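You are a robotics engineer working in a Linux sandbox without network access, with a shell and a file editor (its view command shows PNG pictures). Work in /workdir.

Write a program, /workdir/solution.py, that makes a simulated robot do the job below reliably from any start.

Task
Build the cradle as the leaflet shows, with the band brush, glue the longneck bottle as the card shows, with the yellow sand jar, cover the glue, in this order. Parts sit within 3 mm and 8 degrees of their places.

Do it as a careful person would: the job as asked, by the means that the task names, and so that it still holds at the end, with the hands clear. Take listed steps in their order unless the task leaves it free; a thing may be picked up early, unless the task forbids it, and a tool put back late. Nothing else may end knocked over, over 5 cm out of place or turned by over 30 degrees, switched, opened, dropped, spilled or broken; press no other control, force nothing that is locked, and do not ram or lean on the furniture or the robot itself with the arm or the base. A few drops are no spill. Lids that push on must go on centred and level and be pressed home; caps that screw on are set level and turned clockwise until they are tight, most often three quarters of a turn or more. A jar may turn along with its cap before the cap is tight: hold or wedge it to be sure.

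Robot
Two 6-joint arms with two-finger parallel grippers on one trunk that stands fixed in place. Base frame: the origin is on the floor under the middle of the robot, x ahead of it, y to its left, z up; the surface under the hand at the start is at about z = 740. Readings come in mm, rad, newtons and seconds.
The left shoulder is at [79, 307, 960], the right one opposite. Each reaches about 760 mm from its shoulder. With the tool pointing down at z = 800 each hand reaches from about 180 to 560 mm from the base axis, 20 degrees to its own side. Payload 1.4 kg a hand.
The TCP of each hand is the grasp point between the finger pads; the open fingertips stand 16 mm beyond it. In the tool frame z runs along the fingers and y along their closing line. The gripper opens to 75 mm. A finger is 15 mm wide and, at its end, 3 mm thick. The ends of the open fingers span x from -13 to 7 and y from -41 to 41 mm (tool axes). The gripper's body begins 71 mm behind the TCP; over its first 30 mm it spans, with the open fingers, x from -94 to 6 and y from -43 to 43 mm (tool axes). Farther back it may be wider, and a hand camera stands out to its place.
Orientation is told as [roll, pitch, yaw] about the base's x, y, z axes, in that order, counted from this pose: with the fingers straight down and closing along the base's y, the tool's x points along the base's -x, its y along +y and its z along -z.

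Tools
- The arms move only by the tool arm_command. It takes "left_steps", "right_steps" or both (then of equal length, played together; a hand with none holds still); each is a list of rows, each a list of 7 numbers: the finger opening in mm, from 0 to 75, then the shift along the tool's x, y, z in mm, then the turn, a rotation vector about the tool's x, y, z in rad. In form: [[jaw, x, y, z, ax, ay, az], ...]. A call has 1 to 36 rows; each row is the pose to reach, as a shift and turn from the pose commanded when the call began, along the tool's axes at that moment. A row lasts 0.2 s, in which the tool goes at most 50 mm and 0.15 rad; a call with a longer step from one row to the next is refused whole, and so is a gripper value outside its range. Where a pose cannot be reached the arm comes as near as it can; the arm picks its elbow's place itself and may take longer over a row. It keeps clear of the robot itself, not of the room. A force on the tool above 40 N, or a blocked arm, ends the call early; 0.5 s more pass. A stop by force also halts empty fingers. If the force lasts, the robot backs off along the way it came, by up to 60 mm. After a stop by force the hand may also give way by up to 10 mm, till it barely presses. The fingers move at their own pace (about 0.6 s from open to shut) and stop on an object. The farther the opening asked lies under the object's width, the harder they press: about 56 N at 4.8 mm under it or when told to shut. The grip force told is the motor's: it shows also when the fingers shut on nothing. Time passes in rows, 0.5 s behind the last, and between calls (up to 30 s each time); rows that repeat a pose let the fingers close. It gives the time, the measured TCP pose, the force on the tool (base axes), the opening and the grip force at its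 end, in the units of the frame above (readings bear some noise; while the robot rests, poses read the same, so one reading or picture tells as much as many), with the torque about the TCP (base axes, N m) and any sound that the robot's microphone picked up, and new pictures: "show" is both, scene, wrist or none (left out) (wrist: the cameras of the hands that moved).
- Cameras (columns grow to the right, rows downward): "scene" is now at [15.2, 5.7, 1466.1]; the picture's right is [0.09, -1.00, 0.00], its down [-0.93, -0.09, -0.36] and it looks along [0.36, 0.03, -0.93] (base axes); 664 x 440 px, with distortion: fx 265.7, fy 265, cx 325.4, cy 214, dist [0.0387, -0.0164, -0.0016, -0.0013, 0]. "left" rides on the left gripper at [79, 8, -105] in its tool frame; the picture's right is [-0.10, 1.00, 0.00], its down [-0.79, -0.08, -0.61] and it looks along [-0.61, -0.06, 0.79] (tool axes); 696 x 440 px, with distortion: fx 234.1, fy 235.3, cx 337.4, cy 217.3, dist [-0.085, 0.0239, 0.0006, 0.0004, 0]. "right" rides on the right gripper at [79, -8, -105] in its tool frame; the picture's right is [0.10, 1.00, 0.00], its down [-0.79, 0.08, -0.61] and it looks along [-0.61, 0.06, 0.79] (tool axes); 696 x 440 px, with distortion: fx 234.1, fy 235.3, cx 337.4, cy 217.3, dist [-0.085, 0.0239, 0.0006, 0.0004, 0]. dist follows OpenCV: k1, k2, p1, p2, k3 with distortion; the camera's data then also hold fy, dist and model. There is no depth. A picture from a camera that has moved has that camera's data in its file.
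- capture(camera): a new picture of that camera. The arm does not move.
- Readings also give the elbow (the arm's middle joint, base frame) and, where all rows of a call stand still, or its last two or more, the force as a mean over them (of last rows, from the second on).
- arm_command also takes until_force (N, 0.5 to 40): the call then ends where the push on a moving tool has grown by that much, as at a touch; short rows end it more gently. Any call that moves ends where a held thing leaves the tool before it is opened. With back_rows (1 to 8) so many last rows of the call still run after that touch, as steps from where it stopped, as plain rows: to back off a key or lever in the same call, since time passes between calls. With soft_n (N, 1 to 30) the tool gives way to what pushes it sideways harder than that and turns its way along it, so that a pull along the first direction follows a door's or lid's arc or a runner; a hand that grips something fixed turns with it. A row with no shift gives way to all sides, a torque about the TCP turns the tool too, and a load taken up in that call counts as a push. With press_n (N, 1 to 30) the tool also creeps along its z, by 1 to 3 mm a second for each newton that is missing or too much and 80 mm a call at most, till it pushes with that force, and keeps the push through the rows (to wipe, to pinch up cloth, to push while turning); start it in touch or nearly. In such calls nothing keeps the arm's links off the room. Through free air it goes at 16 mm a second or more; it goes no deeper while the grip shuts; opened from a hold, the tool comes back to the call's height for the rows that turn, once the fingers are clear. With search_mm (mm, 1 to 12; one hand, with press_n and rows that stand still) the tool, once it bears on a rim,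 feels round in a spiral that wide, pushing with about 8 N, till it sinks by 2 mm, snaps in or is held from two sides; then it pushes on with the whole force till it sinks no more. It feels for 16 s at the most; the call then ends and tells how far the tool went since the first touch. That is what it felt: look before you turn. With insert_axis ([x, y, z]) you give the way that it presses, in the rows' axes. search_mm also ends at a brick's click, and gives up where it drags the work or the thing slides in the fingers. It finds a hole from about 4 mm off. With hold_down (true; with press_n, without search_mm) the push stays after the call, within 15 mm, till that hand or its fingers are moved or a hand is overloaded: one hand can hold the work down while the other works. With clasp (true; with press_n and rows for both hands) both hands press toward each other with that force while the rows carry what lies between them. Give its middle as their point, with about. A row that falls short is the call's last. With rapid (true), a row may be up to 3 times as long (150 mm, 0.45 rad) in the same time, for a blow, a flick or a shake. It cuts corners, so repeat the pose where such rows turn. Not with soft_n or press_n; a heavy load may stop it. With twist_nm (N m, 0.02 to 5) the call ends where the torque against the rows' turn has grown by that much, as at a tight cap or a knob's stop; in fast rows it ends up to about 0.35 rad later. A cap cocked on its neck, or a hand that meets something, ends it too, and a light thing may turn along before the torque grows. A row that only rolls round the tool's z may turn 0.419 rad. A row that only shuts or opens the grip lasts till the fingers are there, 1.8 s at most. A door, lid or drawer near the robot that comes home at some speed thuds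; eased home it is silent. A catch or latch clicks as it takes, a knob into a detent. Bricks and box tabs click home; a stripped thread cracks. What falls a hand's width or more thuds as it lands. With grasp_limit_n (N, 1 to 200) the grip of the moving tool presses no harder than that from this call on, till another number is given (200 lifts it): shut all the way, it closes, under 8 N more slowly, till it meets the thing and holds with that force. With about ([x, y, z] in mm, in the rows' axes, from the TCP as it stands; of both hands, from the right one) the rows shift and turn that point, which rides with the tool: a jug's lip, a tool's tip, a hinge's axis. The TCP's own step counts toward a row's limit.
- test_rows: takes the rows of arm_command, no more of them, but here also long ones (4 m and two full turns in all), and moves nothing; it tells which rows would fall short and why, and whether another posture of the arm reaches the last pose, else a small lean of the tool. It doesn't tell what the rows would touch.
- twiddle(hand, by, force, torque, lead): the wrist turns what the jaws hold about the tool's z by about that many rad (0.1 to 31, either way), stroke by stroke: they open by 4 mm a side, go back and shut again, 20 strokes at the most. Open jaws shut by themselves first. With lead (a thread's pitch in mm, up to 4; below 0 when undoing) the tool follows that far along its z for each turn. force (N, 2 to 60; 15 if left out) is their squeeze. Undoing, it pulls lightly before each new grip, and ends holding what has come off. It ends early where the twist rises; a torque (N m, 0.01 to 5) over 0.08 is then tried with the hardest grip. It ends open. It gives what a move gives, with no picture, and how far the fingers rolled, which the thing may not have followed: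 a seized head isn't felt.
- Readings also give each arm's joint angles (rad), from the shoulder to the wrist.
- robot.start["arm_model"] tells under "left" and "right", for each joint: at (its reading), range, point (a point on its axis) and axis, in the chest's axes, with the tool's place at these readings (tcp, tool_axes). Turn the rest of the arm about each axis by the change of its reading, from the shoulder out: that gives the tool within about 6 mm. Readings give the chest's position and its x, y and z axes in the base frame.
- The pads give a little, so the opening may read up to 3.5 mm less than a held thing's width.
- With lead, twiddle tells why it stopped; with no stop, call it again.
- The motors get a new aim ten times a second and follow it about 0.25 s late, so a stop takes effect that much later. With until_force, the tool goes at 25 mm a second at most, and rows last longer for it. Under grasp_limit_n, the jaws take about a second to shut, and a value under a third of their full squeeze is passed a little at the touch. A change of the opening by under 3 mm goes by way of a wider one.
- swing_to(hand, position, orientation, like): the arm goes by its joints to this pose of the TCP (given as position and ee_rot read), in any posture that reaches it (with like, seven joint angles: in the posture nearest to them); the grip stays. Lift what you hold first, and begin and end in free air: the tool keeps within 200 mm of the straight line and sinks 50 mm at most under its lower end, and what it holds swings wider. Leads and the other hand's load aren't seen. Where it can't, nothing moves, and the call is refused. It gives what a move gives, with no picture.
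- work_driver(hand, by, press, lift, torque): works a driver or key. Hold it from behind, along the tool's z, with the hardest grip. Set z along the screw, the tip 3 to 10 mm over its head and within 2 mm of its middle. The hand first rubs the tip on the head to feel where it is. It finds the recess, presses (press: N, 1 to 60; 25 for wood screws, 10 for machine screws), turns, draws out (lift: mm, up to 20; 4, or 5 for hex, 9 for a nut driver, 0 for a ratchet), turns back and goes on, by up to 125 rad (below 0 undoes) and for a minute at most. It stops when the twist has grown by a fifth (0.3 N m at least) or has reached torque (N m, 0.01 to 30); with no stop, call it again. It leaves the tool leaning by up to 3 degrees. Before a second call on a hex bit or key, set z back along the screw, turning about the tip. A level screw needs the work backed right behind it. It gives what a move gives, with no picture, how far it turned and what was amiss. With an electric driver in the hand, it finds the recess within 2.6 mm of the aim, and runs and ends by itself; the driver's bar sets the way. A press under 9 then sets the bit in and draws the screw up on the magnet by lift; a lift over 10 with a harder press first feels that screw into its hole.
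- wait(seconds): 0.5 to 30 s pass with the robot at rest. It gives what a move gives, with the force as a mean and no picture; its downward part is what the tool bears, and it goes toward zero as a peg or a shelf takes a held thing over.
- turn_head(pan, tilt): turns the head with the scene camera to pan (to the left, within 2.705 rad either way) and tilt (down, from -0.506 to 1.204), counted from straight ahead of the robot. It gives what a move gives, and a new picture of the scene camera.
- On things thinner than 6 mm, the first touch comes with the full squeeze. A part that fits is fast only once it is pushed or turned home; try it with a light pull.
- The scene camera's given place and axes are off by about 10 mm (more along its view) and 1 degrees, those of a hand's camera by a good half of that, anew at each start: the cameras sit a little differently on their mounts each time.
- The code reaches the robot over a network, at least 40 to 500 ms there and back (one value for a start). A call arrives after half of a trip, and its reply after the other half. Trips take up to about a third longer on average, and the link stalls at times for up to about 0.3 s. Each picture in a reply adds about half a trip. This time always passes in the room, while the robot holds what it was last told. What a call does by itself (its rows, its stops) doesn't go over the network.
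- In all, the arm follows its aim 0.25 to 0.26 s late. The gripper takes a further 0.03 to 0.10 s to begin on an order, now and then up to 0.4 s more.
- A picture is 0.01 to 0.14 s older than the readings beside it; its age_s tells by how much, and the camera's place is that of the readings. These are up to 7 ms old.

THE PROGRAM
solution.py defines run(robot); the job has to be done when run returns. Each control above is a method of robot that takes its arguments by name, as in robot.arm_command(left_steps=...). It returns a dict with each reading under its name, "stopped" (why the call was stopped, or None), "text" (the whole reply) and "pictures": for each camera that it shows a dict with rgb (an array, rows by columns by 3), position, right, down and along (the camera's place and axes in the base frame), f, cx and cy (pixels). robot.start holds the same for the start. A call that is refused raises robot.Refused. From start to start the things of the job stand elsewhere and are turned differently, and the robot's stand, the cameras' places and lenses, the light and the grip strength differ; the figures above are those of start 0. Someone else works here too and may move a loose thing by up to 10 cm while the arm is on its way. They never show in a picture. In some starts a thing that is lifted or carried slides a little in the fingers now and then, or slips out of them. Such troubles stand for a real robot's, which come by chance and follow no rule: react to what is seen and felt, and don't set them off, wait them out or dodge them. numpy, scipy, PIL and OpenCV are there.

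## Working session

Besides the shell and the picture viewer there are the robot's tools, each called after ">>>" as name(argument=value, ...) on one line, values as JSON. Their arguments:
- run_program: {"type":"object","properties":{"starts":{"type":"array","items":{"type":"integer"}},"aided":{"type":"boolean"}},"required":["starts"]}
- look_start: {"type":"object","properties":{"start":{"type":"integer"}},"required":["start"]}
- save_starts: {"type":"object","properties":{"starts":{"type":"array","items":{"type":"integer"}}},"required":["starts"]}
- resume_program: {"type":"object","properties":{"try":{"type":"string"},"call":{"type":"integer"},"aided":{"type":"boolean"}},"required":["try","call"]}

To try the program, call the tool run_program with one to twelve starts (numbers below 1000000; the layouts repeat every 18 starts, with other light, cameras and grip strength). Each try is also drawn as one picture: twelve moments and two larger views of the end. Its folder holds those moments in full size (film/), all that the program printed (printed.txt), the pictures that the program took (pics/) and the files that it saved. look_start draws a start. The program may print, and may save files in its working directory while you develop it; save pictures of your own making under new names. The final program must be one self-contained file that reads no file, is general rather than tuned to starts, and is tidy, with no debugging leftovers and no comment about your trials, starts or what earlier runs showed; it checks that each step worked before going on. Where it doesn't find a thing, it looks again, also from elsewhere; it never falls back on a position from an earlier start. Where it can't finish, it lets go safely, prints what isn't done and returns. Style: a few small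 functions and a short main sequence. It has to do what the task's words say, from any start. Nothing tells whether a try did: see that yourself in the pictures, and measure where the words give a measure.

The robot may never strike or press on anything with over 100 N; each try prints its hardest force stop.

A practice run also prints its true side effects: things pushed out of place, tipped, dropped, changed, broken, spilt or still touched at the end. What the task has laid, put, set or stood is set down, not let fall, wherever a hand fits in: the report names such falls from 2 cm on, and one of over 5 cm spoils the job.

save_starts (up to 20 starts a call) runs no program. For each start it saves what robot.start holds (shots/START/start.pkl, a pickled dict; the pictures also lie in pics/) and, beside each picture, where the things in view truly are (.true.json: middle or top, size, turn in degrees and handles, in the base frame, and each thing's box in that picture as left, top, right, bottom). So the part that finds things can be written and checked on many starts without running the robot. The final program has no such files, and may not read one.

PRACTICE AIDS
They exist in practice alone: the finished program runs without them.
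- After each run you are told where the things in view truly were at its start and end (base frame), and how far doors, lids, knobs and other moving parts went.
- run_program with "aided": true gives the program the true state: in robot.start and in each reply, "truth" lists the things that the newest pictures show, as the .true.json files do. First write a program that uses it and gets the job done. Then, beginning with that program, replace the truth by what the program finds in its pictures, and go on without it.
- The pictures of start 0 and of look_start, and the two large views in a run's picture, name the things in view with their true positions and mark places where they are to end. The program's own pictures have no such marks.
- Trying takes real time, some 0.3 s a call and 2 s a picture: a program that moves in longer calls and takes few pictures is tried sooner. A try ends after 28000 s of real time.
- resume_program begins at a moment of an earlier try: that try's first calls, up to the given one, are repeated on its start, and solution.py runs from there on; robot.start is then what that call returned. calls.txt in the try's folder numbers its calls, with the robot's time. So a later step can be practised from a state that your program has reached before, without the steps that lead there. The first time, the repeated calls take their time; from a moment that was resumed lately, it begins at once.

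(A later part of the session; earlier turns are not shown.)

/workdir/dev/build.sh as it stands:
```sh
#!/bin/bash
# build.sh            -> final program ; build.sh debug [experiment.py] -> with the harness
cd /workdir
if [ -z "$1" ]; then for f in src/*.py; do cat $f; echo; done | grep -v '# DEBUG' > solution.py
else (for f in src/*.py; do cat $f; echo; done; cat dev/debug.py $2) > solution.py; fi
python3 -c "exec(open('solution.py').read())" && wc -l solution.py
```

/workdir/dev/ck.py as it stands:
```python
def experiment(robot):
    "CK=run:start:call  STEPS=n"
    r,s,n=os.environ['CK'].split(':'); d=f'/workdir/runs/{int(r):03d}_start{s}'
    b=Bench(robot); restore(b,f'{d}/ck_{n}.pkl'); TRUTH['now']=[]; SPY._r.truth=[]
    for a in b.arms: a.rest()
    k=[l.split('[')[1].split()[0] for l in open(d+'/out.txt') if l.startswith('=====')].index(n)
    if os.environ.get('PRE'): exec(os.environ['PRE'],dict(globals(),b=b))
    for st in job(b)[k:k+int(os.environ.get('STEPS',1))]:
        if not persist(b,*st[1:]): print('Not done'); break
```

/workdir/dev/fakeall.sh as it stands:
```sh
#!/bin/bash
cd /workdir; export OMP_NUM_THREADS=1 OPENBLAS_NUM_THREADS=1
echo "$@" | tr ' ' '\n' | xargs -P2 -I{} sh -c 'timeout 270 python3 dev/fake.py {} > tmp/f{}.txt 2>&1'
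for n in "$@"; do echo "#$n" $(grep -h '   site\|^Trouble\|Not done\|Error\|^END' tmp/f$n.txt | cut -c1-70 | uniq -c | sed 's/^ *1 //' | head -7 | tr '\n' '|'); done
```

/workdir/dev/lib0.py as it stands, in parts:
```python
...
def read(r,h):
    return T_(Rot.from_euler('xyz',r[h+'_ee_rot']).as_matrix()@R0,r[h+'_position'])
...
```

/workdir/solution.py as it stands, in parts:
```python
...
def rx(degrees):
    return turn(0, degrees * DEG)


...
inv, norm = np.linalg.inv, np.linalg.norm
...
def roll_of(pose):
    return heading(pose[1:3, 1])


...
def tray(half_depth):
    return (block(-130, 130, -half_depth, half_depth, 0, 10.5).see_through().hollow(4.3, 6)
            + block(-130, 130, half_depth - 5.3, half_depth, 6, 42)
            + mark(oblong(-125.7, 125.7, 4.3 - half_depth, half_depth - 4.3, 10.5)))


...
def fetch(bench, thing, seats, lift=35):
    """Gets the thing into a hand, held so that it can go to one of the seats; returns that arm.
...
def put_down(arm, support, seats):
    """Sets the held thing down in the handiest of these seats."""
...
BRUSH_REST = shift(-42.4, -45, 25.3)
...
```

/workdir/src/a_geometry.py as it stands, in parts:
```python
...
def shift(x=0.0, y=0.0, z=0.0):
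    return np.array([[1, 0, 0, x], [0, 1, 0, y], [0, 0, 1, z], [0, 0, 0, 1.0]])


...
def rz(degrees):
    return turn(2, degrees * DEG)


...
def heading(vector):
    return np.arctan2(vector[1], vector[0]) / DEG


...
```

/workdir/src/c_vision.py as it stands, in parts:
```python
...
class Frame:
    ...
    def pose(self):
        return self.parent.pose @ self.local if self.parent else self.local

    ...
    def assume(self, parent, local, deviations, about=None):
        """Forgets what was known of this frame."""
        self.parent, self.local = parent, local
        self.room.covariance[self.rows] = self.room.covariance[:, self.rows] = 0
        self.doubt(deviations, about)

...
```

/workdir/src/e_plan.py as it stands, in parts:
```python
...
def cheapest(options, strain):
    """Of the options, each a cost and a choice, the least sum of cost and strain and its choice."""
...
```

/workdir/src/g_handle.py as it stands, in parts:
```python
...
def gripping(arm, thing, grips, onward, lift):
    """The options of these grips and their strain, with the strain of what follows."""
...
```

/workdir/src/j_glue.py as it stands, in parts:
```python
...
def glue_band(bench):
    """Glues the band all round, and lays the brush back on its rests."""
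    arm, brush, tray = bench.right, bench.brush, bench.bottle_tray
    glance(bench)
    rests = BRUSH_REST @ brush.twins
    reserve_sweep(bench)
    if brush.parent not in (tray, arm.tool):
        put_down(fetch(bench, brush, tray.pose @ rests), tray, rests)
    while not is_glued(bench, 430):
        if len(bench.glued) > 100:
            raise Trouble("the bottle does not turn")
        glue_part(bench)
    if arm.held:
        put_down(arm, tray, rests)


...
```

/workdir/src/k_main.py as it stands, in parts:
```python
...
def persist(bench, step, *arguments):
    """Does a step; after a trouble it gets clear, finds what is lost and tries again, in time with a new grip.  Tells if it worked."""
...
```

```bash
cd /workdir; export OMP_NUM_THREADS=1 OPENBLAS_NUM_THREADS=1; cat > tmp/pre3.py <<'E'
b.brush.assume(None,shift(500,60,744)@rz(-90),b.brush.slack)
G=persist.__globals__
_pu=G['pick_up']
def pu(bench,thing,plans,lift):
    print('R', thing.name, thing.place, heading(thing.pose[:,0]), [round(cheapest(*gripping(p[0], thing, *p[1:], lift))[0],1) for _,p in plans[:1]], cheapest(*gripping(b.right,thing,thing.grips,any_way,35))[0], b.left.tool.place, b.left.opening, b.right.opening, b.bed.place, b.bottle.place, flush=True)
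    G['NN']=G.get('NN',0)+1
    if G['NN']==2: raise SystemExit
    return _pu(bench,thing,plans,lift)
G['pick_up']=pu
persist(b,glue_band)
E
(CK=34:214:508 STEPS=0 PRE="exec(open('/workdir/tmp/pre3.py').read(),{**globals(),'b':b})" timeout 90 python3 dev/fake.py 0 2>&1 | cut -c1-260 | head -20) & sleep 3; dev/build.sh debug; SKIP=short timeout 90 dev/fakeall.sh 16; wait; sed -n 1,75p src/e_plan.py
```

```text
2338 solution.py
######## layout 0
threads [{'OPENBLAS_NUM_THREADS': '1', 'OMP_NUM_THREADS': '1'}, 1, 1, 1]
===== glue_band  [2 t=2] cpu 1 wall 0.0
R brush [500.  60. 744.] -90.0 [inf] inf [228.1  390.73 974.59] 75.0 75.0 [317.81  23.94 755.92] [249.16 -84.75 809.06]
  easiest grip the brush 103.82
  easiest come near the brush -30.72
   moved brush 0
   grip left brush 7 [-40.    0.   13.5] [ 0.  0. -1.] [-1.  0. -0.]
   short [-0.24  0.    2.21]
   short [-0.24  0.    2.21]
  easiest grip the brush 6.3
  easiest come near the brush -31.92
   moved brush 0
   grip right brush 7.6 [-4.73 -0.   -2.72] [-0.42  0.    0.91] [-0.91 -0.   -0.42]
   short [-1.09 -1.01  0.07]
   short [ 0.13  0.18 -0.15]
  easiest put the brush down 14.53
R brush [ 365.13 -204.3   764.46] -90.41713977517577 [inf] 3.2282942049903647 [229.75 390.02 973.  ] 75.0 20.6 [317.81  23.94 755.92] [249.16 -84.75 809.06]
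END calls 34 t 66.75000000000001 cpu 6 wall 0
#16 site [320. 30.] 58.00000000000001 15.708425079670832 []|END calls 484 t 948.6500000000027 cpu 66 wall 1|
# ---------------------------------------------------------------- keeping clear

HAND_BALLS = np.array([(x, y, -80, 20) for x in (-76, -44, -12) for y in (-24, 0, 24)]
                      + [(-44, 0, -120, 38), (-44, 0, -166, 42), (82, 0, -112, 22), (40, 0, -125, 16)], float)
MOTOR_BALL = np.array([(66, 0, 0, 37.0)])
FINGER_CUTS = resample(FINGER, FINGER[:, 0], (-55, -40, -26, -12, -5, 1.5, 8, 15.4))
EYE = np.array([79, 0, -105.0])
PARKED = {"left": shift(230, 390, 975) @ DOWN, "right": shift(230, -470, 975) @ DOWN}


def up(height, pose):
    return shift(z=height) @ pose


def balls_at(pose, balls):
    return np.c_[apply(pose, balls[:, :3]), balls[:, 3]]


def hand_balls(opening):
    rings = np.concatenate([finger_rings(FINGER_CUTS, opening, side) for side in (1, -1)])
    points = np.r_[rings[:, 1:].reshape(-1, 3), rings[:, 2:].mean(1)]
    heels = [(x, side * (opening / 2 + 17), -55, 8) for x in (-90, -68, -46, -24) for side in (1, -1)]
    return np.r_[HAND_BALLS, heels, np.pad(points, ((0, 0), (0, 1)))]


def finger_boxes(opening):
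    return np.concatenate([block(back, front, -opening / 2 - outer, opening / 2 + outer, z, z_next).boxes
                           for (z, back, front, _, outer), z_next in zip(FINGER_CUTS, FINGER_CUTS[1:, 0])])


def link_balls(poses):
    elbow, wrist = poses[2:4, :3, 3]
    return np.c_[wrist + np.linspace(0, 1, 5)[:, None] * (elbow - wrist), np.full(5, 48)]


def outer_balls(poses, hand=HAND_BALLS):
    """The balls of the hand, and of the motor that stands out from the wrist."""
    return np.r_[balls_at(poses[4], MOTOR_BALL), balls_at(poses[-1], hand)]


class Space:
    """What an arm has to keep clear of: the things on the table, the fixtures, and the other arm, also along a sweep."""

    def __init__(self, arm, ignore=(), opening=None, sweep=(), elbow_room=10):
        self.arm, other = arm, arm.other
        things = [frame for frame in arm.tool.room.frames if isinstance(frame, Thing) and frame not in (arm.held, *ignore)]
        postures = [other.foot.pose @ chain(angles) for angles in (other.angles, *sweep)]
        bodies = [(thing.solid.boxes, inv(thing.pose)) for thing in things]
        bodies += [(finger_boxes(other.opening), inv(poses[-1])) for poses in postures]
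        boxes = np.concatenate([boxes for boxes, _ in bodies])
        views = np.array([shift(*-box[0]) @ view for boxes, view in bodies for box in boxes])
        self.turns, self.shifts = views[:, :3, :3].transpose(0, 2, 1), views[:, None, :3, 3]
        self.halves, self.round = boxes[:, 1:2], boxes[:, 2:]
        self.others = np.concatenate([*map(link_balls, postures), *map(outer_balls, postures)])
        self.balls = hand_balls(arm.opening if opening is None else opening)
        if arm.held and arm.held not in ignore:
            self.balls = np.r_[self.balls, np.pad(apply(arm.held.local, arm.held.solid.points), ((0, 0), (0, 1)))]
        self.margins = np.full((6 + len(self.balls), len(self.others)), elbow_room)
        self.margins[:5] = self.margins[:, :5 * len(postures)] = 60

    def distances(self, points):
        offsets = abs(points @ self.turns + self.shifts)
        offsets = np.where(self.round, norm(offsets * self.round, axis=2, keepdims=True), offsets) - self.halves
        outside = np.sqrt((np.maximum(offsets, 0) ** 2 * (1 - self.round / 2)).sum(2))
        return (outside + np.minimum(offsets.max(2), 0)).min(0)

    def clearance(self, angles):
        poses = self.arm.foot.pose @ chain(angles)
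        balls = np.r_[link_balls(poses), outer_balls(poses, self.balls)]
        apart = norm(balls[:, None, :3] - self.others[:, :3], axis=2) - self.others[:, 3] - self.margins
        over_shoulder = norm((poses[4] - poses[0])[:2, 3]) - 95
        from_upper_arm = norm(balls[5:, None, :3] - np.linspace(*poses[1:3, :3, 3], 6), axis=2).min() - 75
        from_stand = norm(np.maximum(apply(chain(angles - self.arm.joints.local)[-1], (-44, 0, -70))[::2] - (95, 0), 0)) - 76
        from_things = (np.minimum(self.distances(balls[:, :3]), apart.min(1)) - balls[:, 3]).min()
        return min(over_shoulder, from_upper_arm, from_stand, from_things)
```

```bash
cd /workdir; export OMP_NUM_THREADS=1 OPENBLAS_NUM_THREADS=1; grep -n -A3 "^def roll_of" src/*.py; python3 - <<'E'
p='/workdir/src/j_glue.py'; s=open(p).read()
a="""        put_down(fetch(bench, brush, tray.pose @ rests), tray, rests)
"""
assert a in s
s=s.replace(a,a+"""    if brush.parent is tray:
        brush.local = brush.local @ rx(-roll_of(inv(BRUSH_REST) @ brush.local))
""")
open(p,'w').write(s)
E
dev/build.sh debug dev/ck.py; (CK=34:214:508 STEPS=0 PRE="exec(open('/workdir/tmp/pre3.py').read(),{**globals(),'b':b})" timeout 90 python3 dev/fake.py 0 2>&1 | grep "^R\|Error" | cut -c1-200 ); dev/build.sh; python3 -m pyflakes solution.py 2>&1 | head; grep -n "print(\|DEBUG\|time\.\|open(\|truth" solution.py; head -30 solution.py; awk 'length>140' solution.py | wc -l
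```

```text
src/a_geometry.py:83:def roll_of(pose):
src/a_geometry.py-84-    return heading(pose[1:3, 1])
src/a_geometry.py-85-
src/a_geometry.py-86-
2349 solution.py
R brush [500.  60. 744.] -90.0 [inf] inf [228.1  390.73 974.59] 75.0 75.0 [317.81  23.94 755.92] [249.16 -84.75 809.06]
R brush [ 365.13 -204.3   764.46] -90.41713977517577 [np.float64(4.2)] 3.2259527519236197 [229.75 390.02 973.  ] 75.0 20.6 [317.81  23.94 755.92] [249.16 -84.75 809.06]
2202 solution.py
python3.13: No module named pyflakes
2175:            print("Trouble:", trouble)
2201:        print("Not done:", ", ".join(step[0] for step in steps))
"""Builds the bottle cradle, glues the next band of the bottle and covers the glue with sand.

Every thing has a small solid model.  The models' edges are fitted to the pictures, and one Kalman
filter keeps the places of all things together with the errors of the arms and of the cameras.
Lengths are in mm; poses are 4 x 4 matrices in the base frame.
"""
import collections
import contextlib
import copy
import functools
import itertools

import cv2
import numpy as np
from scipy.spatial.transform import Rotation

cv2.setNumThreads(1)
TABLE = 740.0
DEG = np.pi / 180
RANDOM = np.random.default_rng(0)


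class Trouble(Exception):
    """A step did not work."""


class NoWay(Trouble):
    """A move could not be planned."""


2
```

```bash
cd /workdir; for d in runs/034_*; do echo $d $(grep -h '^END' $d/out.txt) $(stat -c %y $d/out.txt | cut -c12-19) $(stat -c %y $d/solution.py | cut -c12-19); done; python3 - <<'E'
import ast,re
s=open('/workdir/solution.py').read(); t=ast.parse(s)
names=[n.name for n in ast.walk(t) if isinstance(n,(ast.FunctionDef,ast.ClassDef))]+[x.id for n in t.body if isinstance(n,ast.Assign) for tg in n.targets for x in ast.walk(tg) if isinstance(x,ast.Name)]
print([n for n in names if len(re.findall(r'\b'+n+r'\b',s))<2])
import builtins
defined=set(dir(builtins))|{n.id for n in ast.walk(t) if isinstance(n,ast.Name) and isinstance(n.ctx,ast.Store)}|set(names)|{a.arg for a in ast.walk(t) if isinstance(a,ast.arg)}|{'np','cv2','Rotation','collections','contextlib','copy','functools','itertools'}
print({n.id for n in ast.walk(t) if isinstance(n,ast.Name)}-defined)
E
awk 'length>140' solution.py
```

```text
runs/034_start198 END calls 812 t 1779.2 cpu 171 wall 83 21:04:52 19:41:50
runs/034_start201 END calls 767 t 1662.7 cpu 170 wall 69 20:50:10 19:41:09
runs/034_start203 END calls 818 t 1680.4 cpu 165 wall 71 20:52:32 19:41:53
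runs/034_start205 END calls 752 t 1559.5 cpu 171 wall 71 20:52:00 19:41:11
runs/034_start206 END calls 787 t 1950.3 cpu 180 wall 77 20:58:49 19:41:50
runs/034_start207 END calls 840 t 1855.8 cpu 179 wall 78 20:58:53 19:41:11
runs/034_start208 END calls 752 t 1718.9 cpu 158 wall 71 20:51:30 19:40:30
runs/034_start209 END calls 730 t 1606.3 cpu 133 wall 69 20:49:12 19:40:31
runs/034_start210 END calls 771 t 1891.7 cpu 138 wall 73 20:53:11 19:40:32
runs/034_start212 END calls 739 t 1753.3 cpu 138 wall 83 21:04:12 19:41:11
runs/034_start214 END calls 558 t 1379.4 cpu 148 wall 37 20:17:48 19:40:31
runs/034_start215 END calls 745 t 1986.9 cpu 215 wall 77 20:58:40 19:41:50
['__add__']
{'trouble'}
                            grips(shift(90), 60, ALONG, (-15, 0, 15), ALL_ROUND) + grips(shift(90), 60, ALONG, (-30, 30), ALL_ROUND, cost=6),
    stances = [shift(-back, 0, height) @ standing(0, lean) for back, height, lean in ((70, 130, 45), (0, 110, 15), (2, 80, 15), (5, 52, 15))]
```

```bash
cd /workdir; sed -n 30,175p src/a_geometry.py; cat src/b_shapes.py
```

```text
# ---------------------------------------------------------------- poses

def shift(x=0.0, y=0.0, z=0.0):
    return np.array([[1, 0, 0, x], [0, 1, 0, y], [0, 0, 1, z], [0, 0, 0, 1.0]])


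def turn(axis, angle):
    pose, i, j = np.eye(4), (axis + 1) % 3, (axis + 2) % 3
    pose[i, i] = pose[j, j] = np.cos(angle)
    pose[j, i] = np.sin(angle)
    pose[i, j] = -pose[j, i]
    return pose


def rx(degrees):
    return turn(0, degrees * DEG)


def ry(degrees):
    return turn(1, degrees * DEG)


def rz(degrees):
    return turn(2, degrees * DEG)


inv, norm = np.linalg.inv, np.linalg.norm


def from_step(step):
    """The pose for a shift and a rotation vector."""
    pose = shift(*step[:3])
    pose[:3, :3] = cv2.Rodrigues(np.array(step[3:], float))[0]
    return pose


def to_step(pose):
    return np.r_[pose[:3, 3], Rotation.from_matrix(pose[:3, :3]).as_rotvec()]


def apply(pose, points):
    return np.asarray(points) @ pose[:3, :3].T + pose[:3, 3]


def unit(vectors):
    return vectors / (norm(vectors, axis=-1, keepdims=True) + 1e-12)


def heading(vector):
    return np.arctan2(vector[1], vector[0]) / DEG


def roll_of(pose):
    return heading(pose[1:3, 1])


def wrapped(degrees):
    return (degrees + 180) % 360 - 180


# ---------------------------------------------------------------- solids

class Solid:
    """Edges (two ends and the normals of both faces), which of them are sharp, triangles that hide things,
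    and boxes to keep clear of (middle, half size, and which two axes span a round section)."""

    def __init__(self, edges=(), sharp=(), triangles=(), boxes=()):
        self.edges = np.reshape(edges, (-1, 4, 3))
        self.sharp = np.array(sharp, bool)
        self.triangles = np.reshape(triangles, (-1, 3, 3))
        self.boxes = np.reshape(boxes, (-1, 3, 3))

    def __add__(self, other):
        return Solid(np.r_[self.edges, other.edges], np.r_[self.sharp, other.sharp],
                     np.r_[self.triangles, other.triangles], np.r_[self.boxes, other.boxes])

    def points(self):
        """Some points all over its edges."""
        points = np.concatenate([np.linspace(a, b, int(norm(b - a) / 20) + 1, endpoint=False) for a, b in self.edges[:, :2]])
        return points[np.unique(np.round(points / 10), axis=0, return_index=True)[1]]

    def unmarked(self):
        return Solid(triangles=self.triangles, boxes=self.boxes)

    def see_through(self):
        return Solid(self.edges, self.sharp, boxes=self.boxes)

    def hollow(self, wall, floor):
        """The same with a floor and four walls in place of its one box, which stands on the origin."""
        x, y, z = self.boxes[0, 1] * (1, 1, 2)
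        parts = [(-x, x, -y, y, -2 * floor, floor), (-x, wall - x, -y, y, 0, z), (x - wall, x, -y, y, 0, z),
                 (-x, x, -y, wall - y, 0, z), (-x, x, y - wall, y, 0, z)]
        return Solid(self.edges, self.sharp, self.triangles, [block(*part).boxes for part in parts])


def loft(rings, crease=50, stride=1):
    """The solid through rings of corners that run anticlockwise about the way from ring to ring."""
    rings = np.array(rings, float)
    after = np.roll(rings, -1, 1)
    sides = unit(np.cross(after[1:] - rings[:-1], rings[1:] - after[:-1]))
    caps = unit(np.cross(rings, after).sum(1, keepdims=True)) * np.ones_like(rings)
    faces = np.r_[-caps[:1], sides, caps[-1:]]
    edges = np.r_[np.stack([rings, after, faces[:-1], faces[1:]], 2).reshape(-1, 4, 3),
                  np.stack([rings[:-1], rings[1:], sides, np.roll(sides, 1, 1)], 2).reshape(-1, 4, 3)]
    few = rings[:, ::stride]
    few = np.r_[few[:1, :1] * np.ones_like(few[:1]), few, few[-1:, :1] * np.ones_like(few[:1])]
    after = np.roll(few, -1, 1)
    triangles = np.r_[np.stack([few[:-1], after[:-1], after[1:]], 2)[1:], np.stack([few[:-1], after[1:], few[1:]], 2)[:-1]]
    low, high = rings.min((0, 1)), rings.max((0, 1))
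    box = (low + high) / 2, (high - low) / 2, (abs(caps[0, 0]) < 0.5) * (stride > 1)
    return Solid(edges, (edges[:, 2] * edges[:, 3]).sum(1) < np.cos(crease * DEG), triangles, box)


def circle(z, radius):
    return [(radius * np.cos(angle), radius * np.sin(angle), z) for angle in np.arange(36) * 10 * DEG]


def lathe(profile, pose=np.eye(4), crease=50):
    """A turned solid from (height, radius) pairs."""
    return loft(apply(pose, [circle(*ring) for ring in profile]), crease, stride=3)


def oblong(x0, x1, y0, y1, z):
    return [(x0, y0, z), (x1, y0, z), (x1, y1, z), (x0, y1, z)]


def block(x0, x1, y0, y1, z0, z1):
    return loft([oblong(x0, x1, y0, y1, z) for z in (z0, z1)])


def plate(half, thickness):
    """An upright plate across x from one half of its outline: (y, z) pairs from the foot to the top."""
    outline = [(0, 0)] + list(half) + [(-y, z) for y, z in half[::-1]]
    return loft([[(x, y, z) for y, z in outline] for x in (-thickness / 2, thickness / 2)])


def mark(corners):
    """A closed line on a face that looks up."""
    up = (0, 0, 1)
    return Solid([(a, b, up, up) for a, b in zip(corners, np.roll(corners, -1, 0))], [True] * len(corners))


# ---------------------------------------------------------------- the things of the job

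ALONG_X = ry(90)
SLOTS = [(-136.6, 0, 9.6, 32.5), (-117.6, 0, 9.6, 70.6), (-24.6, 0, 9.6, 70.6),
         (42.1, 0, 63.2, 105.5), (42.1, 62.1, 74.7, 5.3), (89.1, 0, 9.6, 48.5)]
BED = sum((mark(oblong(x - dx / 2, x + dx / 2, y - dy / 2, y + dy / 2, 0)) for x, y, dx, dy in SLOTS),
          block(-150, 150, -72, 72, -16, 0))
CHEEK = plate([(34.5, 0), (34.5, 10.8), (44.9, 10.8), (44.9, 39.1), (41.8, 41.7), (29.9, 41.7), (27.5, 37.5),
               (27.5, 26.6), (20.4, 26.6), (20.4, 32.3), (18.8, 35.6), (10, 28.8)], 8.7)
FORK = plate([(23.7, 0), (23.7, 11), (29.8, 11), (29.8, 65.4), (27.2, 69), (17.7, 69), (13.8, 55.9), (6.3, 48.4)], 8.7)
STOP = (plate([(15.5, 0), (15.5, 11), (23.7, 11), (23.7, 73.8), (13.9, 85.7)], 8.7)
        + lathe([(-6, 14.9), (6, 14.9)], shift(z=63.7) @ ALONG_X))
GUARD = plate([(37.1, 0), (37.1, 88.3), (29.2, 95.9)], 4.7)
ROLLER = lathe([(-41, 10), (-40, 11), (40, 11), (41, 10)], ALONG_X) + lathe([(-54.4, 2.5), (54.4, 2.5)], ALONG_X)
PAN = loft([[(26 * np.sign(np.cos(q)) + radius * np.cos(q + a), 47 * np.sign(np.sin(q)) + radius * np.sin(q + a), z)
             for q in np.arange(45, 360, 90) * DEG for a in np.arange(-45, 46, 30) * DEG]
            for z, radius in ((0, 5), (22, 5), (2, 3.5))]).hollow(1, 1)
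BOTTLE = (lathe([(0, 27.5), (4, 30.2), (118, 30.2), (128, 27.8), (142, 20.7)], ALONG_X, 80)
          + lathe([(142, 20.7), (152, 18), (162, 17), (184.7, 15.2)], ALONG_X, 179)
          + lathe([(151, 18.4), (153, 18)], ALONG_X)
          + lathe([(184.7, 15.1), (208, 13.2)], ALONG_X) + lathe([(208, 13.1), (227.5, 13.1)], ALONG_X))
CRANK = (lathe([(0, 7.5), (2, 9), (14.2, 9)], ALONG_X) + lathe([(14.2, 11.8), (40.7, 11.8)], ALONG_X)
         + block(40.7, 48.3, -8.9, 36, -7.1, 7.1) + lathe([(48.3, 6.8), (72.2, 6.8), (73.7, 5.3)], shift(y=27.2) @ ALONG_X))
BRUSH = (lathe([(-91.5, 2), (-88, 3.6), (-82, 4.7), (-77, 4.3), (-73.3, 3)], ALONG_X) + lathe([(-73.3, 2.9), (-51.5, 3.3)], ALONG_X)
         + lathe([(-51.5, 3.4), (-35, 3.8), (-10, 3.8), (20, 3.5), (70, 2.5), (91, 1.8)], ALONG_X))
GLUE_JAR = (lathe([(0, 31), (5, 32.1), (45, 31.6), (60.5, 33.4), (77, 33.6), (81, 24.3)], crease=80)
            + lathe([(82, 24.3), (93.6, 24.3)], crease=179).see_through() + mark(circle(93.6, 22.2)))
SAND_JAR = lathe([(0, 21), (3, 22.8), (62, 22.8), (68, 21.5), (77.3, 21.6)], crease=70) + mark(circle(77.3, 19.4))


def tray(half_depth):
    return (block(-130, 130, -half_depth, half_depth, 0, 10.5).see_through().hollow(4.3, 6)
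            + block(-130, 130, half_depth - 5.3, half_depth, 6, 42)
            + mark(oblong(-125.7, 125.7, 4.3 - half_depth, half_depth - 4.3, 10.5)))


def sign(half_width, height, lean):
    """A sheet that leans back from its foot on the y axis, with the room behind it."""
    depth = height * np.tan(lean * DEG)
    wedge = loft([[(0, y, 0), (depth, y, height), (depth + 25, y, 0)] for y in (-half_width, half_width)])
    steps = [block(share * depth, depth + 25, -half_width, half_width, 0, (share + 0.1) * height).boxes for share in np.arange(10) / 10]
    face = wedge.edges[:, :2, 0].max(1) < depth + 1
    return Solid(wedge.edges[face], wedge.sharp[face], wedge.triangles, steps)


# Sections of a finger: z, its back and front in x, its inner and outer face in y.
FINGER = np.array([(-60, -66, 8.9, 2.3, 23.4), (-49.5, -64.5, 5.9, 3.4, 23.1), (-12.2, -30.3, 5.7, 1, 7.6),
                   (1.5, -18.2, 5.6, 0.2, 5.2), (15.4, -5.7, 5.4, 0.2, 2.8)])


def finger_rings(sections, opening, side):
    half = 0.504 * opening
    return np.array([[(back, half + inner, z), (front, half + inner, z), (front, half + outer, z),
                      (back, half + inner + 1.5, z)][::side] for z, back, front, inner, outer in sections]) * (1, side, 1)


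def gripper(opening):
    return sum((loft(finger_rings(FINGER, opening, side), 179) for side in (1, -1)),
               block(-94, 8, -60, 60, -200, -58).unmarked())
```

```bash
cd /workdir; cat src/c_vision.py
```

```text
# ---------------------------------------------------------------- what is known of the room

NOWHERE = shift(z=-5000)


def spread(xy, z, tilt, yaw):
    """Standard deviations of a pose, from mm and degrees."""
    return np.array([xy, xy, z, tilt * DEG, tilt * DEG, yaw * DEG])


class Room:
    """All frames, with the covariance of their errors."""

    def __init__(self):
        self.frames = []
        self.covariance = np.zeros((0, 0))

    def join(self, frame):
        self.frames.append(frame)
        self.covariance = np.pad(self.covariance, (0, 6))
        return slice(len(self.covariance) - 6, len(self.covariance))

    def triangles(self, but=()):
        return np.concatenate([apply(frame.pose, frame.solid.triangles) for frame in self.frames if frame not in but])

    def state(self):
        return [frame.local for frame in self.frames], self.covariance.copy()

    def restore(self, state, change=None):
        """Returns to a state, corrected by a change of all errors."""
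        self.covariance = state[1].copy()
        for frame, local in zip(self.frames, state[0]):
            frame.local = local
            if change is not None:
                frame.correct(change[frame.rows])


class Frame:
    """A thing or a camera, placed on its parent (on the floor without one)."""

    def __init__(self, room, name, solid=Solid()):
        self.room, self.name, self.solid, self.parent, self.local = room, name, solid, None, NOWHERE
        self.rows = room.join(self)

    @property
    def pose(self):
        return self.parent.pose @ self.local if self.parent else self.local

    @property
    def place(self):
        return self.pose[:3, 3]

    def correct(self, change):
        self.local = self.local @ from_step(change)

    def own_twists(self):
        pose = self.pose
        axes = pose[:3, :3]
        return np.block([[axes, np.cross(pose[:3, 3], axes.T).T], [np.zeros((3, 3)), axes]])

    def twists(self):
        """How each error in the room moves this frame."""
        twists = self.parent.twists() if self.parent else np.zeros((6, len(self.room.covariance)))
        twists[:, self.rows] += self.own_twists()
        return twists

    def doubt(self, deviations, about=None):
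        """Allows for an unseen move, along the frame's own axes or those of another."""
        moves = (inv(self.own_twists()) @ about.own_twists() if about else np.eye(6)) * deviations
        self.room.covariance[self.rows, self.rows] += moves @ moves.T

    def fade(self, keep, deviations):
        """Keeps only a share of what was known of a small passing error."""
        self.local = from_step(keep * to_step(self.local))
        self.room.covariance[self.rows] *= keep
        self.room.covariance[:, self.rows] *= keep
        self.doubt(deviations * np.sqrt(1 - keep ** 2))

    def assume(self, parent, local, deviations, about=None):
        """Forgets what was known of this frame."""
        self.parent, self.local = parent, local
        self.room.covariance[self.rows] = self.room.covariance[:, self.rows] = 0
        self.doubt(deviations, about)

    def attach(self, parent):
        """From now on the frame moves with another parent."""
        mix = np.eye(len(self.room.covariance))
        mix[self.rows] = inv(self.own_twists()) @ (self.twists() - (parent.twists() if parent else 0))
        self.room.covariance = mix @ self.room.covariance @ mix.T
        self.parent, self.local = parent, inv(parent.pose) @ self.pose if parent else self.pose


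# ---------------------------------------------------------------- pictures

# Ranges of hue (degrees), saturation and value.
COLOURS = {"red": ((-25, 8), (95, 255), (50, 255)), "brown": ((-6, 34), (32, 200), (50, 255)),
           "wood": ((22, 50), (45, 200), (70, 255)), "yellow": ((32, 66), (80, 255), (30, 255)),
           "green": ((60, 165), (80, 255), (20, 255)), "teal": ((165, 198), (80, 255), (60, 255)),
           "blue": ((196, 236), (28, 160), (100, 255)), "white": ((-60, 300), (0, 85), (115, 255)),
           "dark": ((-60, 300), (0, 70), (0, 150)), "grey": ((-60, 300), (0, 75), (40, 255)),
           "pale": ((-60, 300), (0, 115), (60, 255))}
TABLE_COLOUR = np.array([0.875, 1, 1.135])


def sample(image, spots):
    spots = np.float32(spots)
    return cv2.remap(image, spots[..., 0], spots[..., 1], cv2.INTER_LINEAR, borderMode=cv2.BORDER_REPLICATE)


def hidden(points, triangles):
    """Which points lie behind the triangles, all in a camera's axes."""
    a, b, c = triangles.transpose(1, 0, 2)
    normals = np.cross(b - a, c - a)
    offsets = (normals * a).sum(1)
    front = offsets < -1e-6
    rays = np.float32(points - 1.5 * unit(points))
    behind = rays @ np.float32(normals[front].T) < np.float32(offsets[front])
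    for start, end in ((a, b), (b, c), (c, a)):
        behind &= rays @ np.float32(np.cross(start[front], end[front]).T) <= 0
    return behind.any(1)


class Camera(Frame):
    """A camera; its colour cast is told from the blue table top in its first picture."""

    gains = None

    def true_colours(self, rgb):
        if self.gains is None:
            tones = np.float32(rgb[rgb.min(2) > 60])
            blueness = tones[:, 2] / tones[:, 0]
            table = np.median(tones[blueness >= np.percentile(blueness, 88)], 0)
            self.gains = np.clip(TABLE_COLOUR * table[1] / table, 0.9, 1.1) * np.clip(160 / table[1], 0.8, 1.3) ** 0.5
        return cv2.convertScaleAbs(rgb * self.gains)


class Picture:
    """A picture, to which the solids of things are fitted."""

    def __init__(self, camera, data):
        self.camera, self.room, self.rgb = camera, camera.room, data["rgb"]
        self.focus = np.float32([data["f"], data.get("fy", data["f"])])
        self.centre = np.float32([data["cx"], data["cy"]])
        self.lens = np.array(data.get("dist", np.zeros(5)), float)
        self.size = np.array(self.rgb.shape[1::-1])
        self.inside = np.pad(np.ones(self.size[::-1] - 8, bool), 4)
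        tone = cv2.GaussianBlur(np.float32(self.rgb), (0, 0), 0.7)
        level = cv2.GaussianBlur(tone.mean(2), (0, 0), 5)[..., None] + 40
        self.slopes = [cv2.Sobel(tone, -1, dx, 1 - dx, scale=1 / 8) / level for dx in (1, 0)]
        self.hsv = cv2.cvtColor(camera.true_colours(cv2.blur(self.rgb, (3, 3))), cv2.COLOR_RGB2HSV)
        self.maps, self.weakest_half = {}, 0

    def project(self, points):
        """Pixels of points in the camera's axes."""
        x, y, z = points.T
        depth = np.maximum(z, 0.4 * np.sqrt(x * x + y * y) + 1e-6)
        x, y = x / depth, y / depth
        (k1, k2, p1, p2, _), (fx, fy), (cx, cy) = self.lens.tolist(), self.focus, self.centre
        r2 = x * x + y * y
        gain = 1 + k1 * r2 + k2 * r2 * r2 + 2 * (p1 * y + p2 * x)
        return np.array([(x * gain + p2 * r2) * fx + cx, (y * gain + p1 * r2) * fy + cy]).T

    def pixels(self, points):
        pose = self.camera.pose.astype(points.dtype)
        return self.project(np.tensordot(pose[:3, :3].T, (points - pose[:3, 3]).T, 1).T)

    def index(self, pixels):
        """Where pixels lie in a flattened map of the picture; those outside fall on its blank border."""
        columns, rows = (np.int32(np.clip(pixels[..., axis] + 0.5, 0, int(self.size[axis]) - 1)) for axis in (0, 1))
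        return rows * int(self.size[0]) + columns

    def rays(self, pixels):
        """The lines of sight of these pixels, scaled to rise by one."""
        flat = cv2.undistortPoints(((pixels - self.centre) / self.focus)[:, None], np.eye(3), self.lens)[:, 0]
        rays = np.c_[flat, np.ones(len(flat))] @ self.camera.pose[:3, :3].T
        return rays / np.minimum(rays[:, 2:], -0.01)

    def mask(self, colour):
        if colour not in self.maps:
            hue, saturation, value = cv2.split(np.float32(self.hsv))
            tones = (2 * hue + 60) % 360 - 60, saturation, value
            within = np.all([(low <= tone) & (tone <= high) for tone, (low, high) in zip(tones, COLOURS[colour])], 0)
            self.maps[colour] = within & self.inside & (colour == "blue" or ~self.mask("blue"))
        return self.maps[colour]

    def colour_share(self, colour, points):
        """The share of the points, over their last axis, that show this colour."""
        return self.mask(colour).take(self.index(self.pixels(points))).mean(-1)

    def shows(self, pixels):
        return ((pixels > 3) & (pixels < self.size - 4)).all(-1)

    def in_view(self, thing):
        """The share of a thing that is in the picture and not behind something else."""
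        eye, points = self.camera.place, apply(thing.pose, thing.solid.points) + (0, 0, 8)
        return (self.shows(self.pixels(points)) & ~hidden(points - eye, self.room.triangles(but=thing.with_load()) - eye)).mean()

    def outline(self, thing, triangles, count=220):
        """Points on the visible edges of a thing and the edges' directions, in its own axes."""
        seen = inv(self.camera.pose) @ thing.pose
        edges = thing.solid.edges
        facing = (edges[:, 2:] * unit(inv(seen)[:3, 3] - edges[:, :2].mean(1))[:, None]).sum(2)
        edges = edges[(facing.max(1) > 0) & ((facing.min(1) <= 0) | thing.solid.sharp & (facing.min(1) > 0.15))]
        lengths = norm(np.diff(self.project(apply(seen, edges[:, :2])), axis=1)[:, 0], axis=1) + 1e-9
        marks = np.arange(0.5, lengths.sum(), max(2.0, lengths.sum() / count))
        which = np.searchsorted(lengths.cumsum(), marks)
        along = edges[which, 1] - edges[which, 0]
        points = edges[which, 1] - along * ((lengths.cumsum()[which] - marks) / lengths[which])[:, None]
        keep = self.shows(self.project(apply(seen, points)))
        keep[keep] = ~hidden(apply(seen, points[keep]), triangles)
        return points[keep], unit(along[keep])

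    def outlines(self, things):
        triangles = apply(inv(self.camera.pose), self.room.triangles())
        return [(thing, *self.outline(thing, triangles, 600 // len(things) + 60)) for thing in things]

    def linearise(self, outlines):
        """The outlines' pixels and normals, and how each error in the room moves the pixels."""
        parts, own = [], self.camera.twists()
        for thing, points, directions in outlines:
            pose = thing.pose
            points = apply(pose, points)
            pixels = self.pixels(points)
            slope = (self.pixels(points[:, None] + 0.01 * np.eye(3)) - pixels[:, None]).transpose(0, 2, 1) * 100
            tangents = unit(np.einsum("nij,nj->ni", slope, directions @ pose[:3, :3].T))
            moves = np.concatenate([slope, np.cross(points[:, None], slope)], 2) @ (thing.twists() - own)
            parts.append((pixels, tangents[:, ::-1] * [1, -1], moves))
        return [np.concatenate(part) for part in zip(*parts)]

    def edge_score(self, pixels, normals, blur):
        """How near the pixels lie to edges with these normals, as a mean over the last axis of points."""
        if 0 not in self.maps:
            gx, gy = self.slopes
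            xx, xy, yy = (np.einsum("ijk,ijk->ij", a, b) for a, b in ((gx, gx), (gx, gy), (gy, gy)))
            power = xx + yy + 0.02 ** 2
            self.maps[0] = [np.maximum(((xx - yy) * np.cos(a) + 2 * xy * np.sin(a)) / power - 0.5, 0) * 2
                            for a in np.float32(np.arange(8) * np.pi / 4)]
        if blur not in self.maps:
            wide = np.ones((int(blur) // 2 * 2 + 1,) * 2)
            self.maps[blur] = self.inside * [cv2.GaussianBlur(cv2.dilate(cv2.blur(m, (3, 3)), wide), (0, 0), 0.6 * blur)
                                             for m in self.maps[0]]
        way = np.int32(np.arctan2(normals[..., 1], normals[..., 0]) * (8 / np.pi) + 8.5) & 7
        return self.maps[blur].take(way * self.inside.size + self.index(pixels)).mean(-1)

    def search(self, outlines):
        """The likely change of the errors that lays the outlines best on edges, by annealed sampling."""
        pixels, normals, moves = (part[::len(part) // 150 + 1] for part in self.linearise(outlines))
        values, vectors = np.linalg.eigh(self.room.covariance)
        root = vectors * np.sqrt(np.maximum(values, 0))
        modes, sizes, mix = np.linalg.svd(moves.reshape(-1, len(root)) @ root, full_matrices=False)
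        reach = sizes / np.sqrt(len(pixels))
        n = int((reach > 0.7).sum())
        if n == 0:
            return np.zeros(len(root))
        modes = np.float32(modes[:, :n] * sizes[:n]).T
        tries = RANDOM.normal(size=(3000, n)) * np.minimum(1.2, np.linspace(0, 4, 3000))[:, None]
        for blur in [b for b in (8, 8, 4, 4, 4, 2, 2, 2, 1, 1) if b <= max(2, reach[0])]:
            spots = np.float32(pixels) + (np.float32(tries) @ modes).reshape(len(tries), -1, 2)
            scores = self.edge_score(spots, normals, blur) - 0.003 * (tries ** 2).sum(1)
            best = tries[np.argsort(-scores)[:30]]
            jitter = RANDOM.normal(size=(720, n)) * np.minimum(0.5, 0.6 * blur / reach[:n]) * RANDOM.random((720, 1))
            tries = np.r_[best, np.repeat(best, 24, 0) + jitter]
        return root @ mix[:n].T @ tries[0]

    def nearest_edges(self, pixels, normals, reach):
        """How far along each normal the most likely edge lies, and how clear it is (0 to 1)."""
        steps = np.arange(-2 * reach - 1, 2 * reach + 1.1, 0.5)
        gx, gy = (sample(s, pixels[:, None] + steps[:, None] * normals[:, None]) for s in self.slopes)
        nx, ny = normals.T[:, :, None, None]
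        across, along = norm(gx * nx + gy * ny, axis=2), norm(gx * ny - gy * nx, axis=2)
        low, mid, high = across[:, :-2], across[:, 1:-1], across[:, 2:]
        clear = mid ** 2 / (mid ** 2 + 0.025 ** 2) * ((mid >= low) & (mid > high) & (mid > 1.8 * along[:, 1:-1]))
        pick = np.arange(len(pixels)), np.argmax(clear * np.exp(-0.5 * (steps[1:-1] / reach) ** 2), 1)
        peak = np.maximum(across - 0.6 * mid[pick][:, None], 0) * (abs(steps - steps[1:-1][pick[1], None]) < 1.1)
        return (peak @ steps) / (peak.sum(1) + 1e-9), clear[pick]

    def fit(self, *things, need=0.35):
        """Corrects the room so that the things' edges meet the picture's, if the needed share of them does.

        Returns that share, or 0 with nothing changed, and notes the share in the weakest half of the outline.
        """
        before, outlines = self.room.state(), self.outlines(things)
        if sum(len(points) for _, points, _ in outlines) < 15:
            return 0.0
        change, covariance = self.search(outlines), before[1]
        for round_, reach in enumerate((3, 2, 1.5, 1.5, 1, 1)):
            self.room.restore(before, change)
            outlines = self.outlines(things) if round_ in (0, 3) else outlines
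            pixels, normals, moves = self.linearise(outlines)
            if len(pixels) < 15:
                self.room.restore(before)
                return 0.0
            gaps, clear = self.nearest_edges(pixels, normals, reach)
            rows = np.einsum("ni,nij->nj", normals, moves)
            weighted = rows.T * clear / (1 + (gaps / (0.6 * reach)) ** 2) ** 2
            after = covariance @ inv(np.eye(len(change)) + weighted @ rows @ covariance)
            change = after @ (weighted @ (gaps + rows @ change))
        hits = (clear > 0.3) & (abs(gaps) < 1)
        halves = (pixels - pixels.mean(0)) @ np.array([rz(way)[:2, 0] for way in range(0, 360, 45)]).T >= 0
        share, self.weakest_half = hits.mean(), min(hits[half].mean() for half in halves.T)
        self.last = pixels, gaps, clear, share  # DEBUG
        if share < need:
            self.room.restore(before)
            return 0.0
        self.room.restore((before[0], (after + after.T) / 2), change)
        return share
```

```bash
cd /workdir; sed -n 75,124p src/e_plan.py; sed -n 150,175p src/e_plan.py; sed -n 1,150p src/h_find.py
```

```text
        return min(over_shoulder, from_upper_arm, from_stand, from_things)

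    def strain(self, *poses):
        """How awkward these poses of the tool are; infinite if one is out of reach or blocked."""
        way = [self.arm.solve(pose) for pose in poses]
        if any(angles is None for angles in way):
            return np.inf
        clearance, leeway = min(map(self.clearance, way)), min(map(self.arm.leeway, way))
        return np.inf if clearance < 0 else 12 / (min(clearance, 20) + 1) + 0.3 / min(leeway, 0.7)

    def route(self, goal):
        """A clear way to these joint angles, raised as far as is needed."""
        start = self.arm.angles
        ends = self.clearance(start), self.clearance(goal)
        for attempt in range(240):
            shares = [[0], [1]] + RANDOM.uniform(0, 0.35, (2, 1)) * [[1], [-1]]
            if attempt > 12 and attempt % 2:
                shares = np.sort(RANDOM.uniform(-0.2, 1.2, (2, 6)), axis=0).clip(0, 1)
            rises = np.outer(RANDOM.uniform(0.3, 1, 2), (0, -1, 0, 1, 0, 0)) * min(0.03 * attempt, 0.45)
            vias = start + shares * (goal - start) + rises + RANDOM.normal(size=(2, 6)) * min(0.004 * attempt, 0.3)
            corners = np.array([start, *vias, goal])
            marks = np.r_[0, (abs(np.diff(corners, axis=0)) * (450, 450, 350, 240, 170, 120)).max(1).cumsum()]
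            along = np.linspace(0, marks[-1], int(marks[-1] / 15) + 2)
            care = min(1, 2 - attempt / 120)
            needs = np.minimum(12 + 10 * care, np.minimum(ends[0] + 0.2 * care * along, ends[1] + 0.2 * care * along[::-1])) - 3
            way = resample(corners, marks, along)
            if all(self.arm.leeway(angles) > 0 and not spills(self.arm, self.arm.foot.pose @ chain(angles)[-1])
                   and self.clearance(angles) > need for angles, need in zip(way[1:], needs[1:])):
                return way[1:]
        raise NoWay(f"no clear way for the {self.arm.name} arm")


def spills(arm, pose):
    return bool(arm.held) and arm.held.solid is SAND_JAR and (pose @ arm.held.local)[2, 2] < 0.4


def travel(arm, pose, jaw=75, pace=0.8):
    """Goes round the obstacles to a pose.  Empty fingers narrow to `jaw` at once, but widen only when they are there."""
    goal, arm.haven = arm.solve(pose, 0.01), None
    if goal is None:
        raise NoWay(f"a place is out of the {arm.name} arm's reach")
    arm.jaw = min(arm.jaw, jaw)
    if abs(goal - arm.angles).max() > 0.01:
        arm.follow(Space(arm).route(goal), pace)
    if arm.jaw < jaw and not arm.held:
        arm.grip(jaw)
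    arm.haven = pose


def park(*arms):

def face(arm, thing, side=UP, distance=210):
    """Brings the hand's camera to where it sees the thing, as nearly as may be along the line `side`."""
    corners = apply(thing.pose, thing.solid.points)
    middle, triangles = (corners.min(0) + corners.max(0)) / 2, thing.room.triangles(but=(thing, arm.tool))
    space, options = Space(arm, opening=75, elbow_room=65), []
    aims = [aim @ DOWN @ shift(*-EYE) for aim in (ry(14), ry(28), rz(35) @ ry(14), rz(-35) @ ry(14), rx(22) @ ry(14), rx(-22) @ ry(14))]
    for yaw, rise, far in itertools.product(range(0, 360, 20), (25, 40, 60, 80), (0, 50, 100, 160, 230)):
        sight = shift(*middle) @ rz(yaw) @ ry(rise - 90) @ shift(z=distance + far)
        cost = 6 * (1 - abs(sight[:3, 2] @ side)) + far / 60 + RANDOM.random() / 2
        options += [(cost + (aim is not aims[0]), sight @ aim) for aim in aims]

    def strain(pose):
        cost, eye = space.strain(pose, up(-15, pose)), apply(pose, EYE)
        return cost + (cost < np.inf and 5 * hidden(corners - eye, triangles - eye).mean() + 99 * spills(arm, pose))

    travel(arm, easiest(options, strain, f"see the {thing.name}"))


def watch(arm):
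    """Has the other hand look at the held thing from the side, if it can."""
    with contextlib.suppress(NoWay):
        face(arm.other, arm.held, arm.tool.pose[:3, 1])


# ---------------------------------------------------------------- finding things

BRUSH_REST = shift(-42.4, -45, 25.3)


def look_round(bench, pan):
    data = bench.robot.turn_head(pan=pan, tilt=1.05)["pictures"]["scene"]
    pose = shift(*data["position"])
    pose[:3, :3] = Rotation.from_matrix(np.c_[data["right"], data["down"], data["along"]]).as_matrix()
    bench.head.assume(None, pose, spread(10, 15, 1, 1))
    return Picture(bench.head, data)


def see_table(bench, picture):
    """Finds the edges of the blue table top, and takes all beyond its left edge for a wall."""
    mask = cv2.morphologyEx(np.uint8(picture.mask("blue")), cv2.MORPH_OPEN, np.ones((5, 5)))
    if mask.sum() < 2000:
        raise Trouble("the table is not seen")
    eye = picture.camera.place
    places = eye + picture.rays(np.argwhere(mask)[:, ::-1]) * (TABLE - eye[2])
    bench.table_corners = np.percentile(places[:, :2], (0.5, 99.5), axis=0)
    bench.fixtures.solid += block(-200, 2000, bench.table_corners[1, 1], 2000, 0, 2000).unmarked()


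def from_above(thing, rest):
    """Short pieces of the edges that a resting thing and its load show from above, and their patches."""
    parts = [(part, rest @ inv(thing.pose) @ part.pose) for part in thing.with_load()]
    edges = []
    for part, pose in parts:
        facing = part.solid.edges[:, 2:] @ pose[2, :3]
        edges += list(apply(pose, part.solid.edges[(facing.max(1) > 0.01) & ((facing.min(1) <= 0.01) | part.solid.sharp), :2]))
    starts, ends = np.array(edges).transpose(1, 0, 2)
    lengths = norm(ends - starts, axis=1)
    marks = np.linspace(0, lengths.sum(), 70, endpoint=False)
    which = np.searchsorted(lengths.cumsum(), marks)
    along = unit(ends - starts)[which]
    points = ends[which] - along * (lengths.cumsum()[which] - marks)[:, None]
    return points, points + along, [(colour, apply(pose, spots)) for part, pose in parts for colour, spots in part.patches]


def placed(places, points):
    """The points for each place on the table, given as x, y and yaw."""
    (x, y, z), (ahead, left, yaw) = np.atleast_3d(np.float32(points).T), np.array(places.T, np.float32, order="C")
    cos, sin = np.cos(yaw), np.sin(yaw)
    return np.array(np.broadcast_arrays(ahead + cos * x - sin * y, left + sin * x + cos * y, TABLE + z)).T


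def settle(picture, rays, starts, ends, patches):
    """Throws many copies of a shape onto these lines of sight and lets the best of them climb; returns scores and places."""
    def rate(places, blur):
        if len(places) > 800:
            return np.concatenate([rate(half, blur) for half in np.array_split(places, 2)])
        pixels = picture.pixels(placed(places, starts))
        normals = (picture.pixels(placed(places, ends)) - pixels)[..., ::-1] * np.float32([1, -1])
        colours = np.mean([picture.colour_share(colour, placed(places, spots)) for colour, spots in patches], 0)
        return picture.edge_score(pixels, normals, blur) * (0.15 + colours ** 2)

    eye, places = picture.camera.place, np.c_[np.zeros((12000, 2)), RANDOM.uniform(0, 2 * np.pi, 12000)]
    spots = placed(places, RANDOM.choice(patches[0][1], (len(places), 1)))[:, 0]
    places[:, :2] = (eye + RANDOM.choice(rays, len(places)) * (spots[:, 2:] - eye[2]) - spots)[:, :2]
    step = (eye[2] - TABLE) / picture.focus[0] / np.array([1, 1, norm(starts[:, :2], axis=1).mean()])
    scores = rate(places, 8) + rate(places, 4)
    for blur, keep in ((8, 900), (4, 600), (4, 400), (4, 300), (2, 200), (2, 150), (1, 100), (1, 100)):
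        places = places[np.argsort(-scores)[:keep], None] + RANDOM.normal(size=(keep, 10, 3)) * step * np.linspace(0, blur, 10)[:, None]
        scores = rate(places.reshape(-1, 3), blur).reshape(keep, -1)
        places, scores = places[range(keep), scores.argmax(1)], scores.max(1)
    return zip(scores, places)


def likely_poses(bench, picture, thing, corners, apart, height=0):
    """Where a thing may lie between these corners, best first, and this far apart."""
    eye, (colour, spots) = picture.camera.place, thing.patches[0]
    known = bench.room.triangles(but=(bench.bed, bench.parts_tray, bench.bottle_tray, *thing.with_load())) - eye

    def open_rays(pixels):
        """The lines of sight that reach the table between the corners and meet no known thing."""
        rays = picture.rays(pixels) if len(pixels) else np.zeros((0, 3))
        sights = rays * (TABLE + 1 - eye[2])
        places = (eye + sights)[:, :2]
        return rays[((places > corners[0]) & (places < corners[1])).all(1) & ~hidden(sights, known)]

    rays = open_rays(RANDOM.permutation(np.argwhere(picture.mask(colour)))[:12000, ::-1])
    tries = [(score, shift(x, y, TABLE) @ turn(2, yaw) @ rest) for rest in up(height, thing.rests) if len(rays)
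             for score, (x, y, yaw) in settle(picture, rays, *from_above(thing, rest))]
    poses = []
    for score, pose in sorted(tries, key=lambda entry: -entry[0]):
        if (score > 0.15 and len(poses) < 5 and all(misfit(thing, pose, other) > apart for other in poses)
                and len(open_rays(picture.pixels(apply(pose, spots)))) > 0.4 * len(spots)):
            poses.append(pose)
            SCORES.append(round(score, 2))  # DEBUG
    return poses


def misfit(thing, pose, other):
    """How far apart two poses of a thing are, unless it looks the same in them."""
    points = thing.solid.points[::len(thing.solid.points) // 20 + 1]
    return norm((pose @ thing.twins - other) @ np.c_[points, np.ones(len(points))].T, axis=1).mean(1).min()
SCORES = []  # DEBUG


def agreement(picture, thing):
    """Fits a thing and its load to the picture, and tells how well edges and colours then agree (0 to 1)."""
    parts = thing.with_load()
    share = picture.fit(*parts) and picture.weakest_half
    colours = [picture.colour_share(colour, apply(part.pose, spots)) for part in parts for colour, spots in part.patches]
    in_view = picture.in_view(thing)
    print('   agreement', thing.name, round(share, 2), np.round(colours, 1), round(in_view, 2), thing.place.round())  # DEBUG
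    return share * (0.3 + 0.7 * np.mean(colours)) * min(1, in_view / (0.5 if parts[1:] else 0.8)) ** 2


def bring_to_rest(bench, picture, thing):
    """Moves a thing along its line of sight, which one picture leaves in doubt, until it touches what is under it."""
    space, points = Space(bench.left, [thing]), apply(thing.pose, thing.solid.points)
    steps = np.outer(np.arange(-14, 15), unit(thing.place - picture.camera.place))
    thing.local = shift(*min(steps, key=lambda step: abs(space.distances(points + step).min()) + norm(step) / 3)) @ thing.local
    thing.doubt(spread(2, 2, 2, 1))


def spot(bench, picture, thing):
    """Finds a thing in a close picture, where it is thought to be or near there; tells if it did."""
    thing.attach(None)
    start = best = bench.room.state()
    most, guess, near = thing.sure, thing.pose, thing.place[:2] + [[-150], [150]]
    for height in [0] if thing.slack is FLAT else [2, 18, 40]:
        for pose in [guess] * (height < 9) + likely_poses(bench, picture, thing, near, 10, height):
            thing.assume(None, pose, thing.slack)
            score = agreement(picture, thing) - height / 500
            if score > most:
                most, best = score, bench.room.state()
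            bench.room.restore(start)
        if most > 0.6:
            break
    bench.room.restore(best)
    if most > thing.sure and thing.slack is not FLAT:
        bring_to_rest(bench, picture, thing)
    print('   spot', thing.name, round(most, 2), thing.place.round(), truth_error(thing))  # DEBUG
    return most > thing.sure


def look_closely(bench, thing):
    arm = min(bench.arms, key=lambda arm: norm(thing.place - arm.foot.place) + 300 * bool(arm.held))
    park(arm.other)
    face(arm, thing, distance=260)
    return spot(bench, arm.look(), thing)


def overviews(bench):
    """Pictures of the whole table: from the head, then from the hands."""
    for pan in (0, 0.6, -0.6):
```

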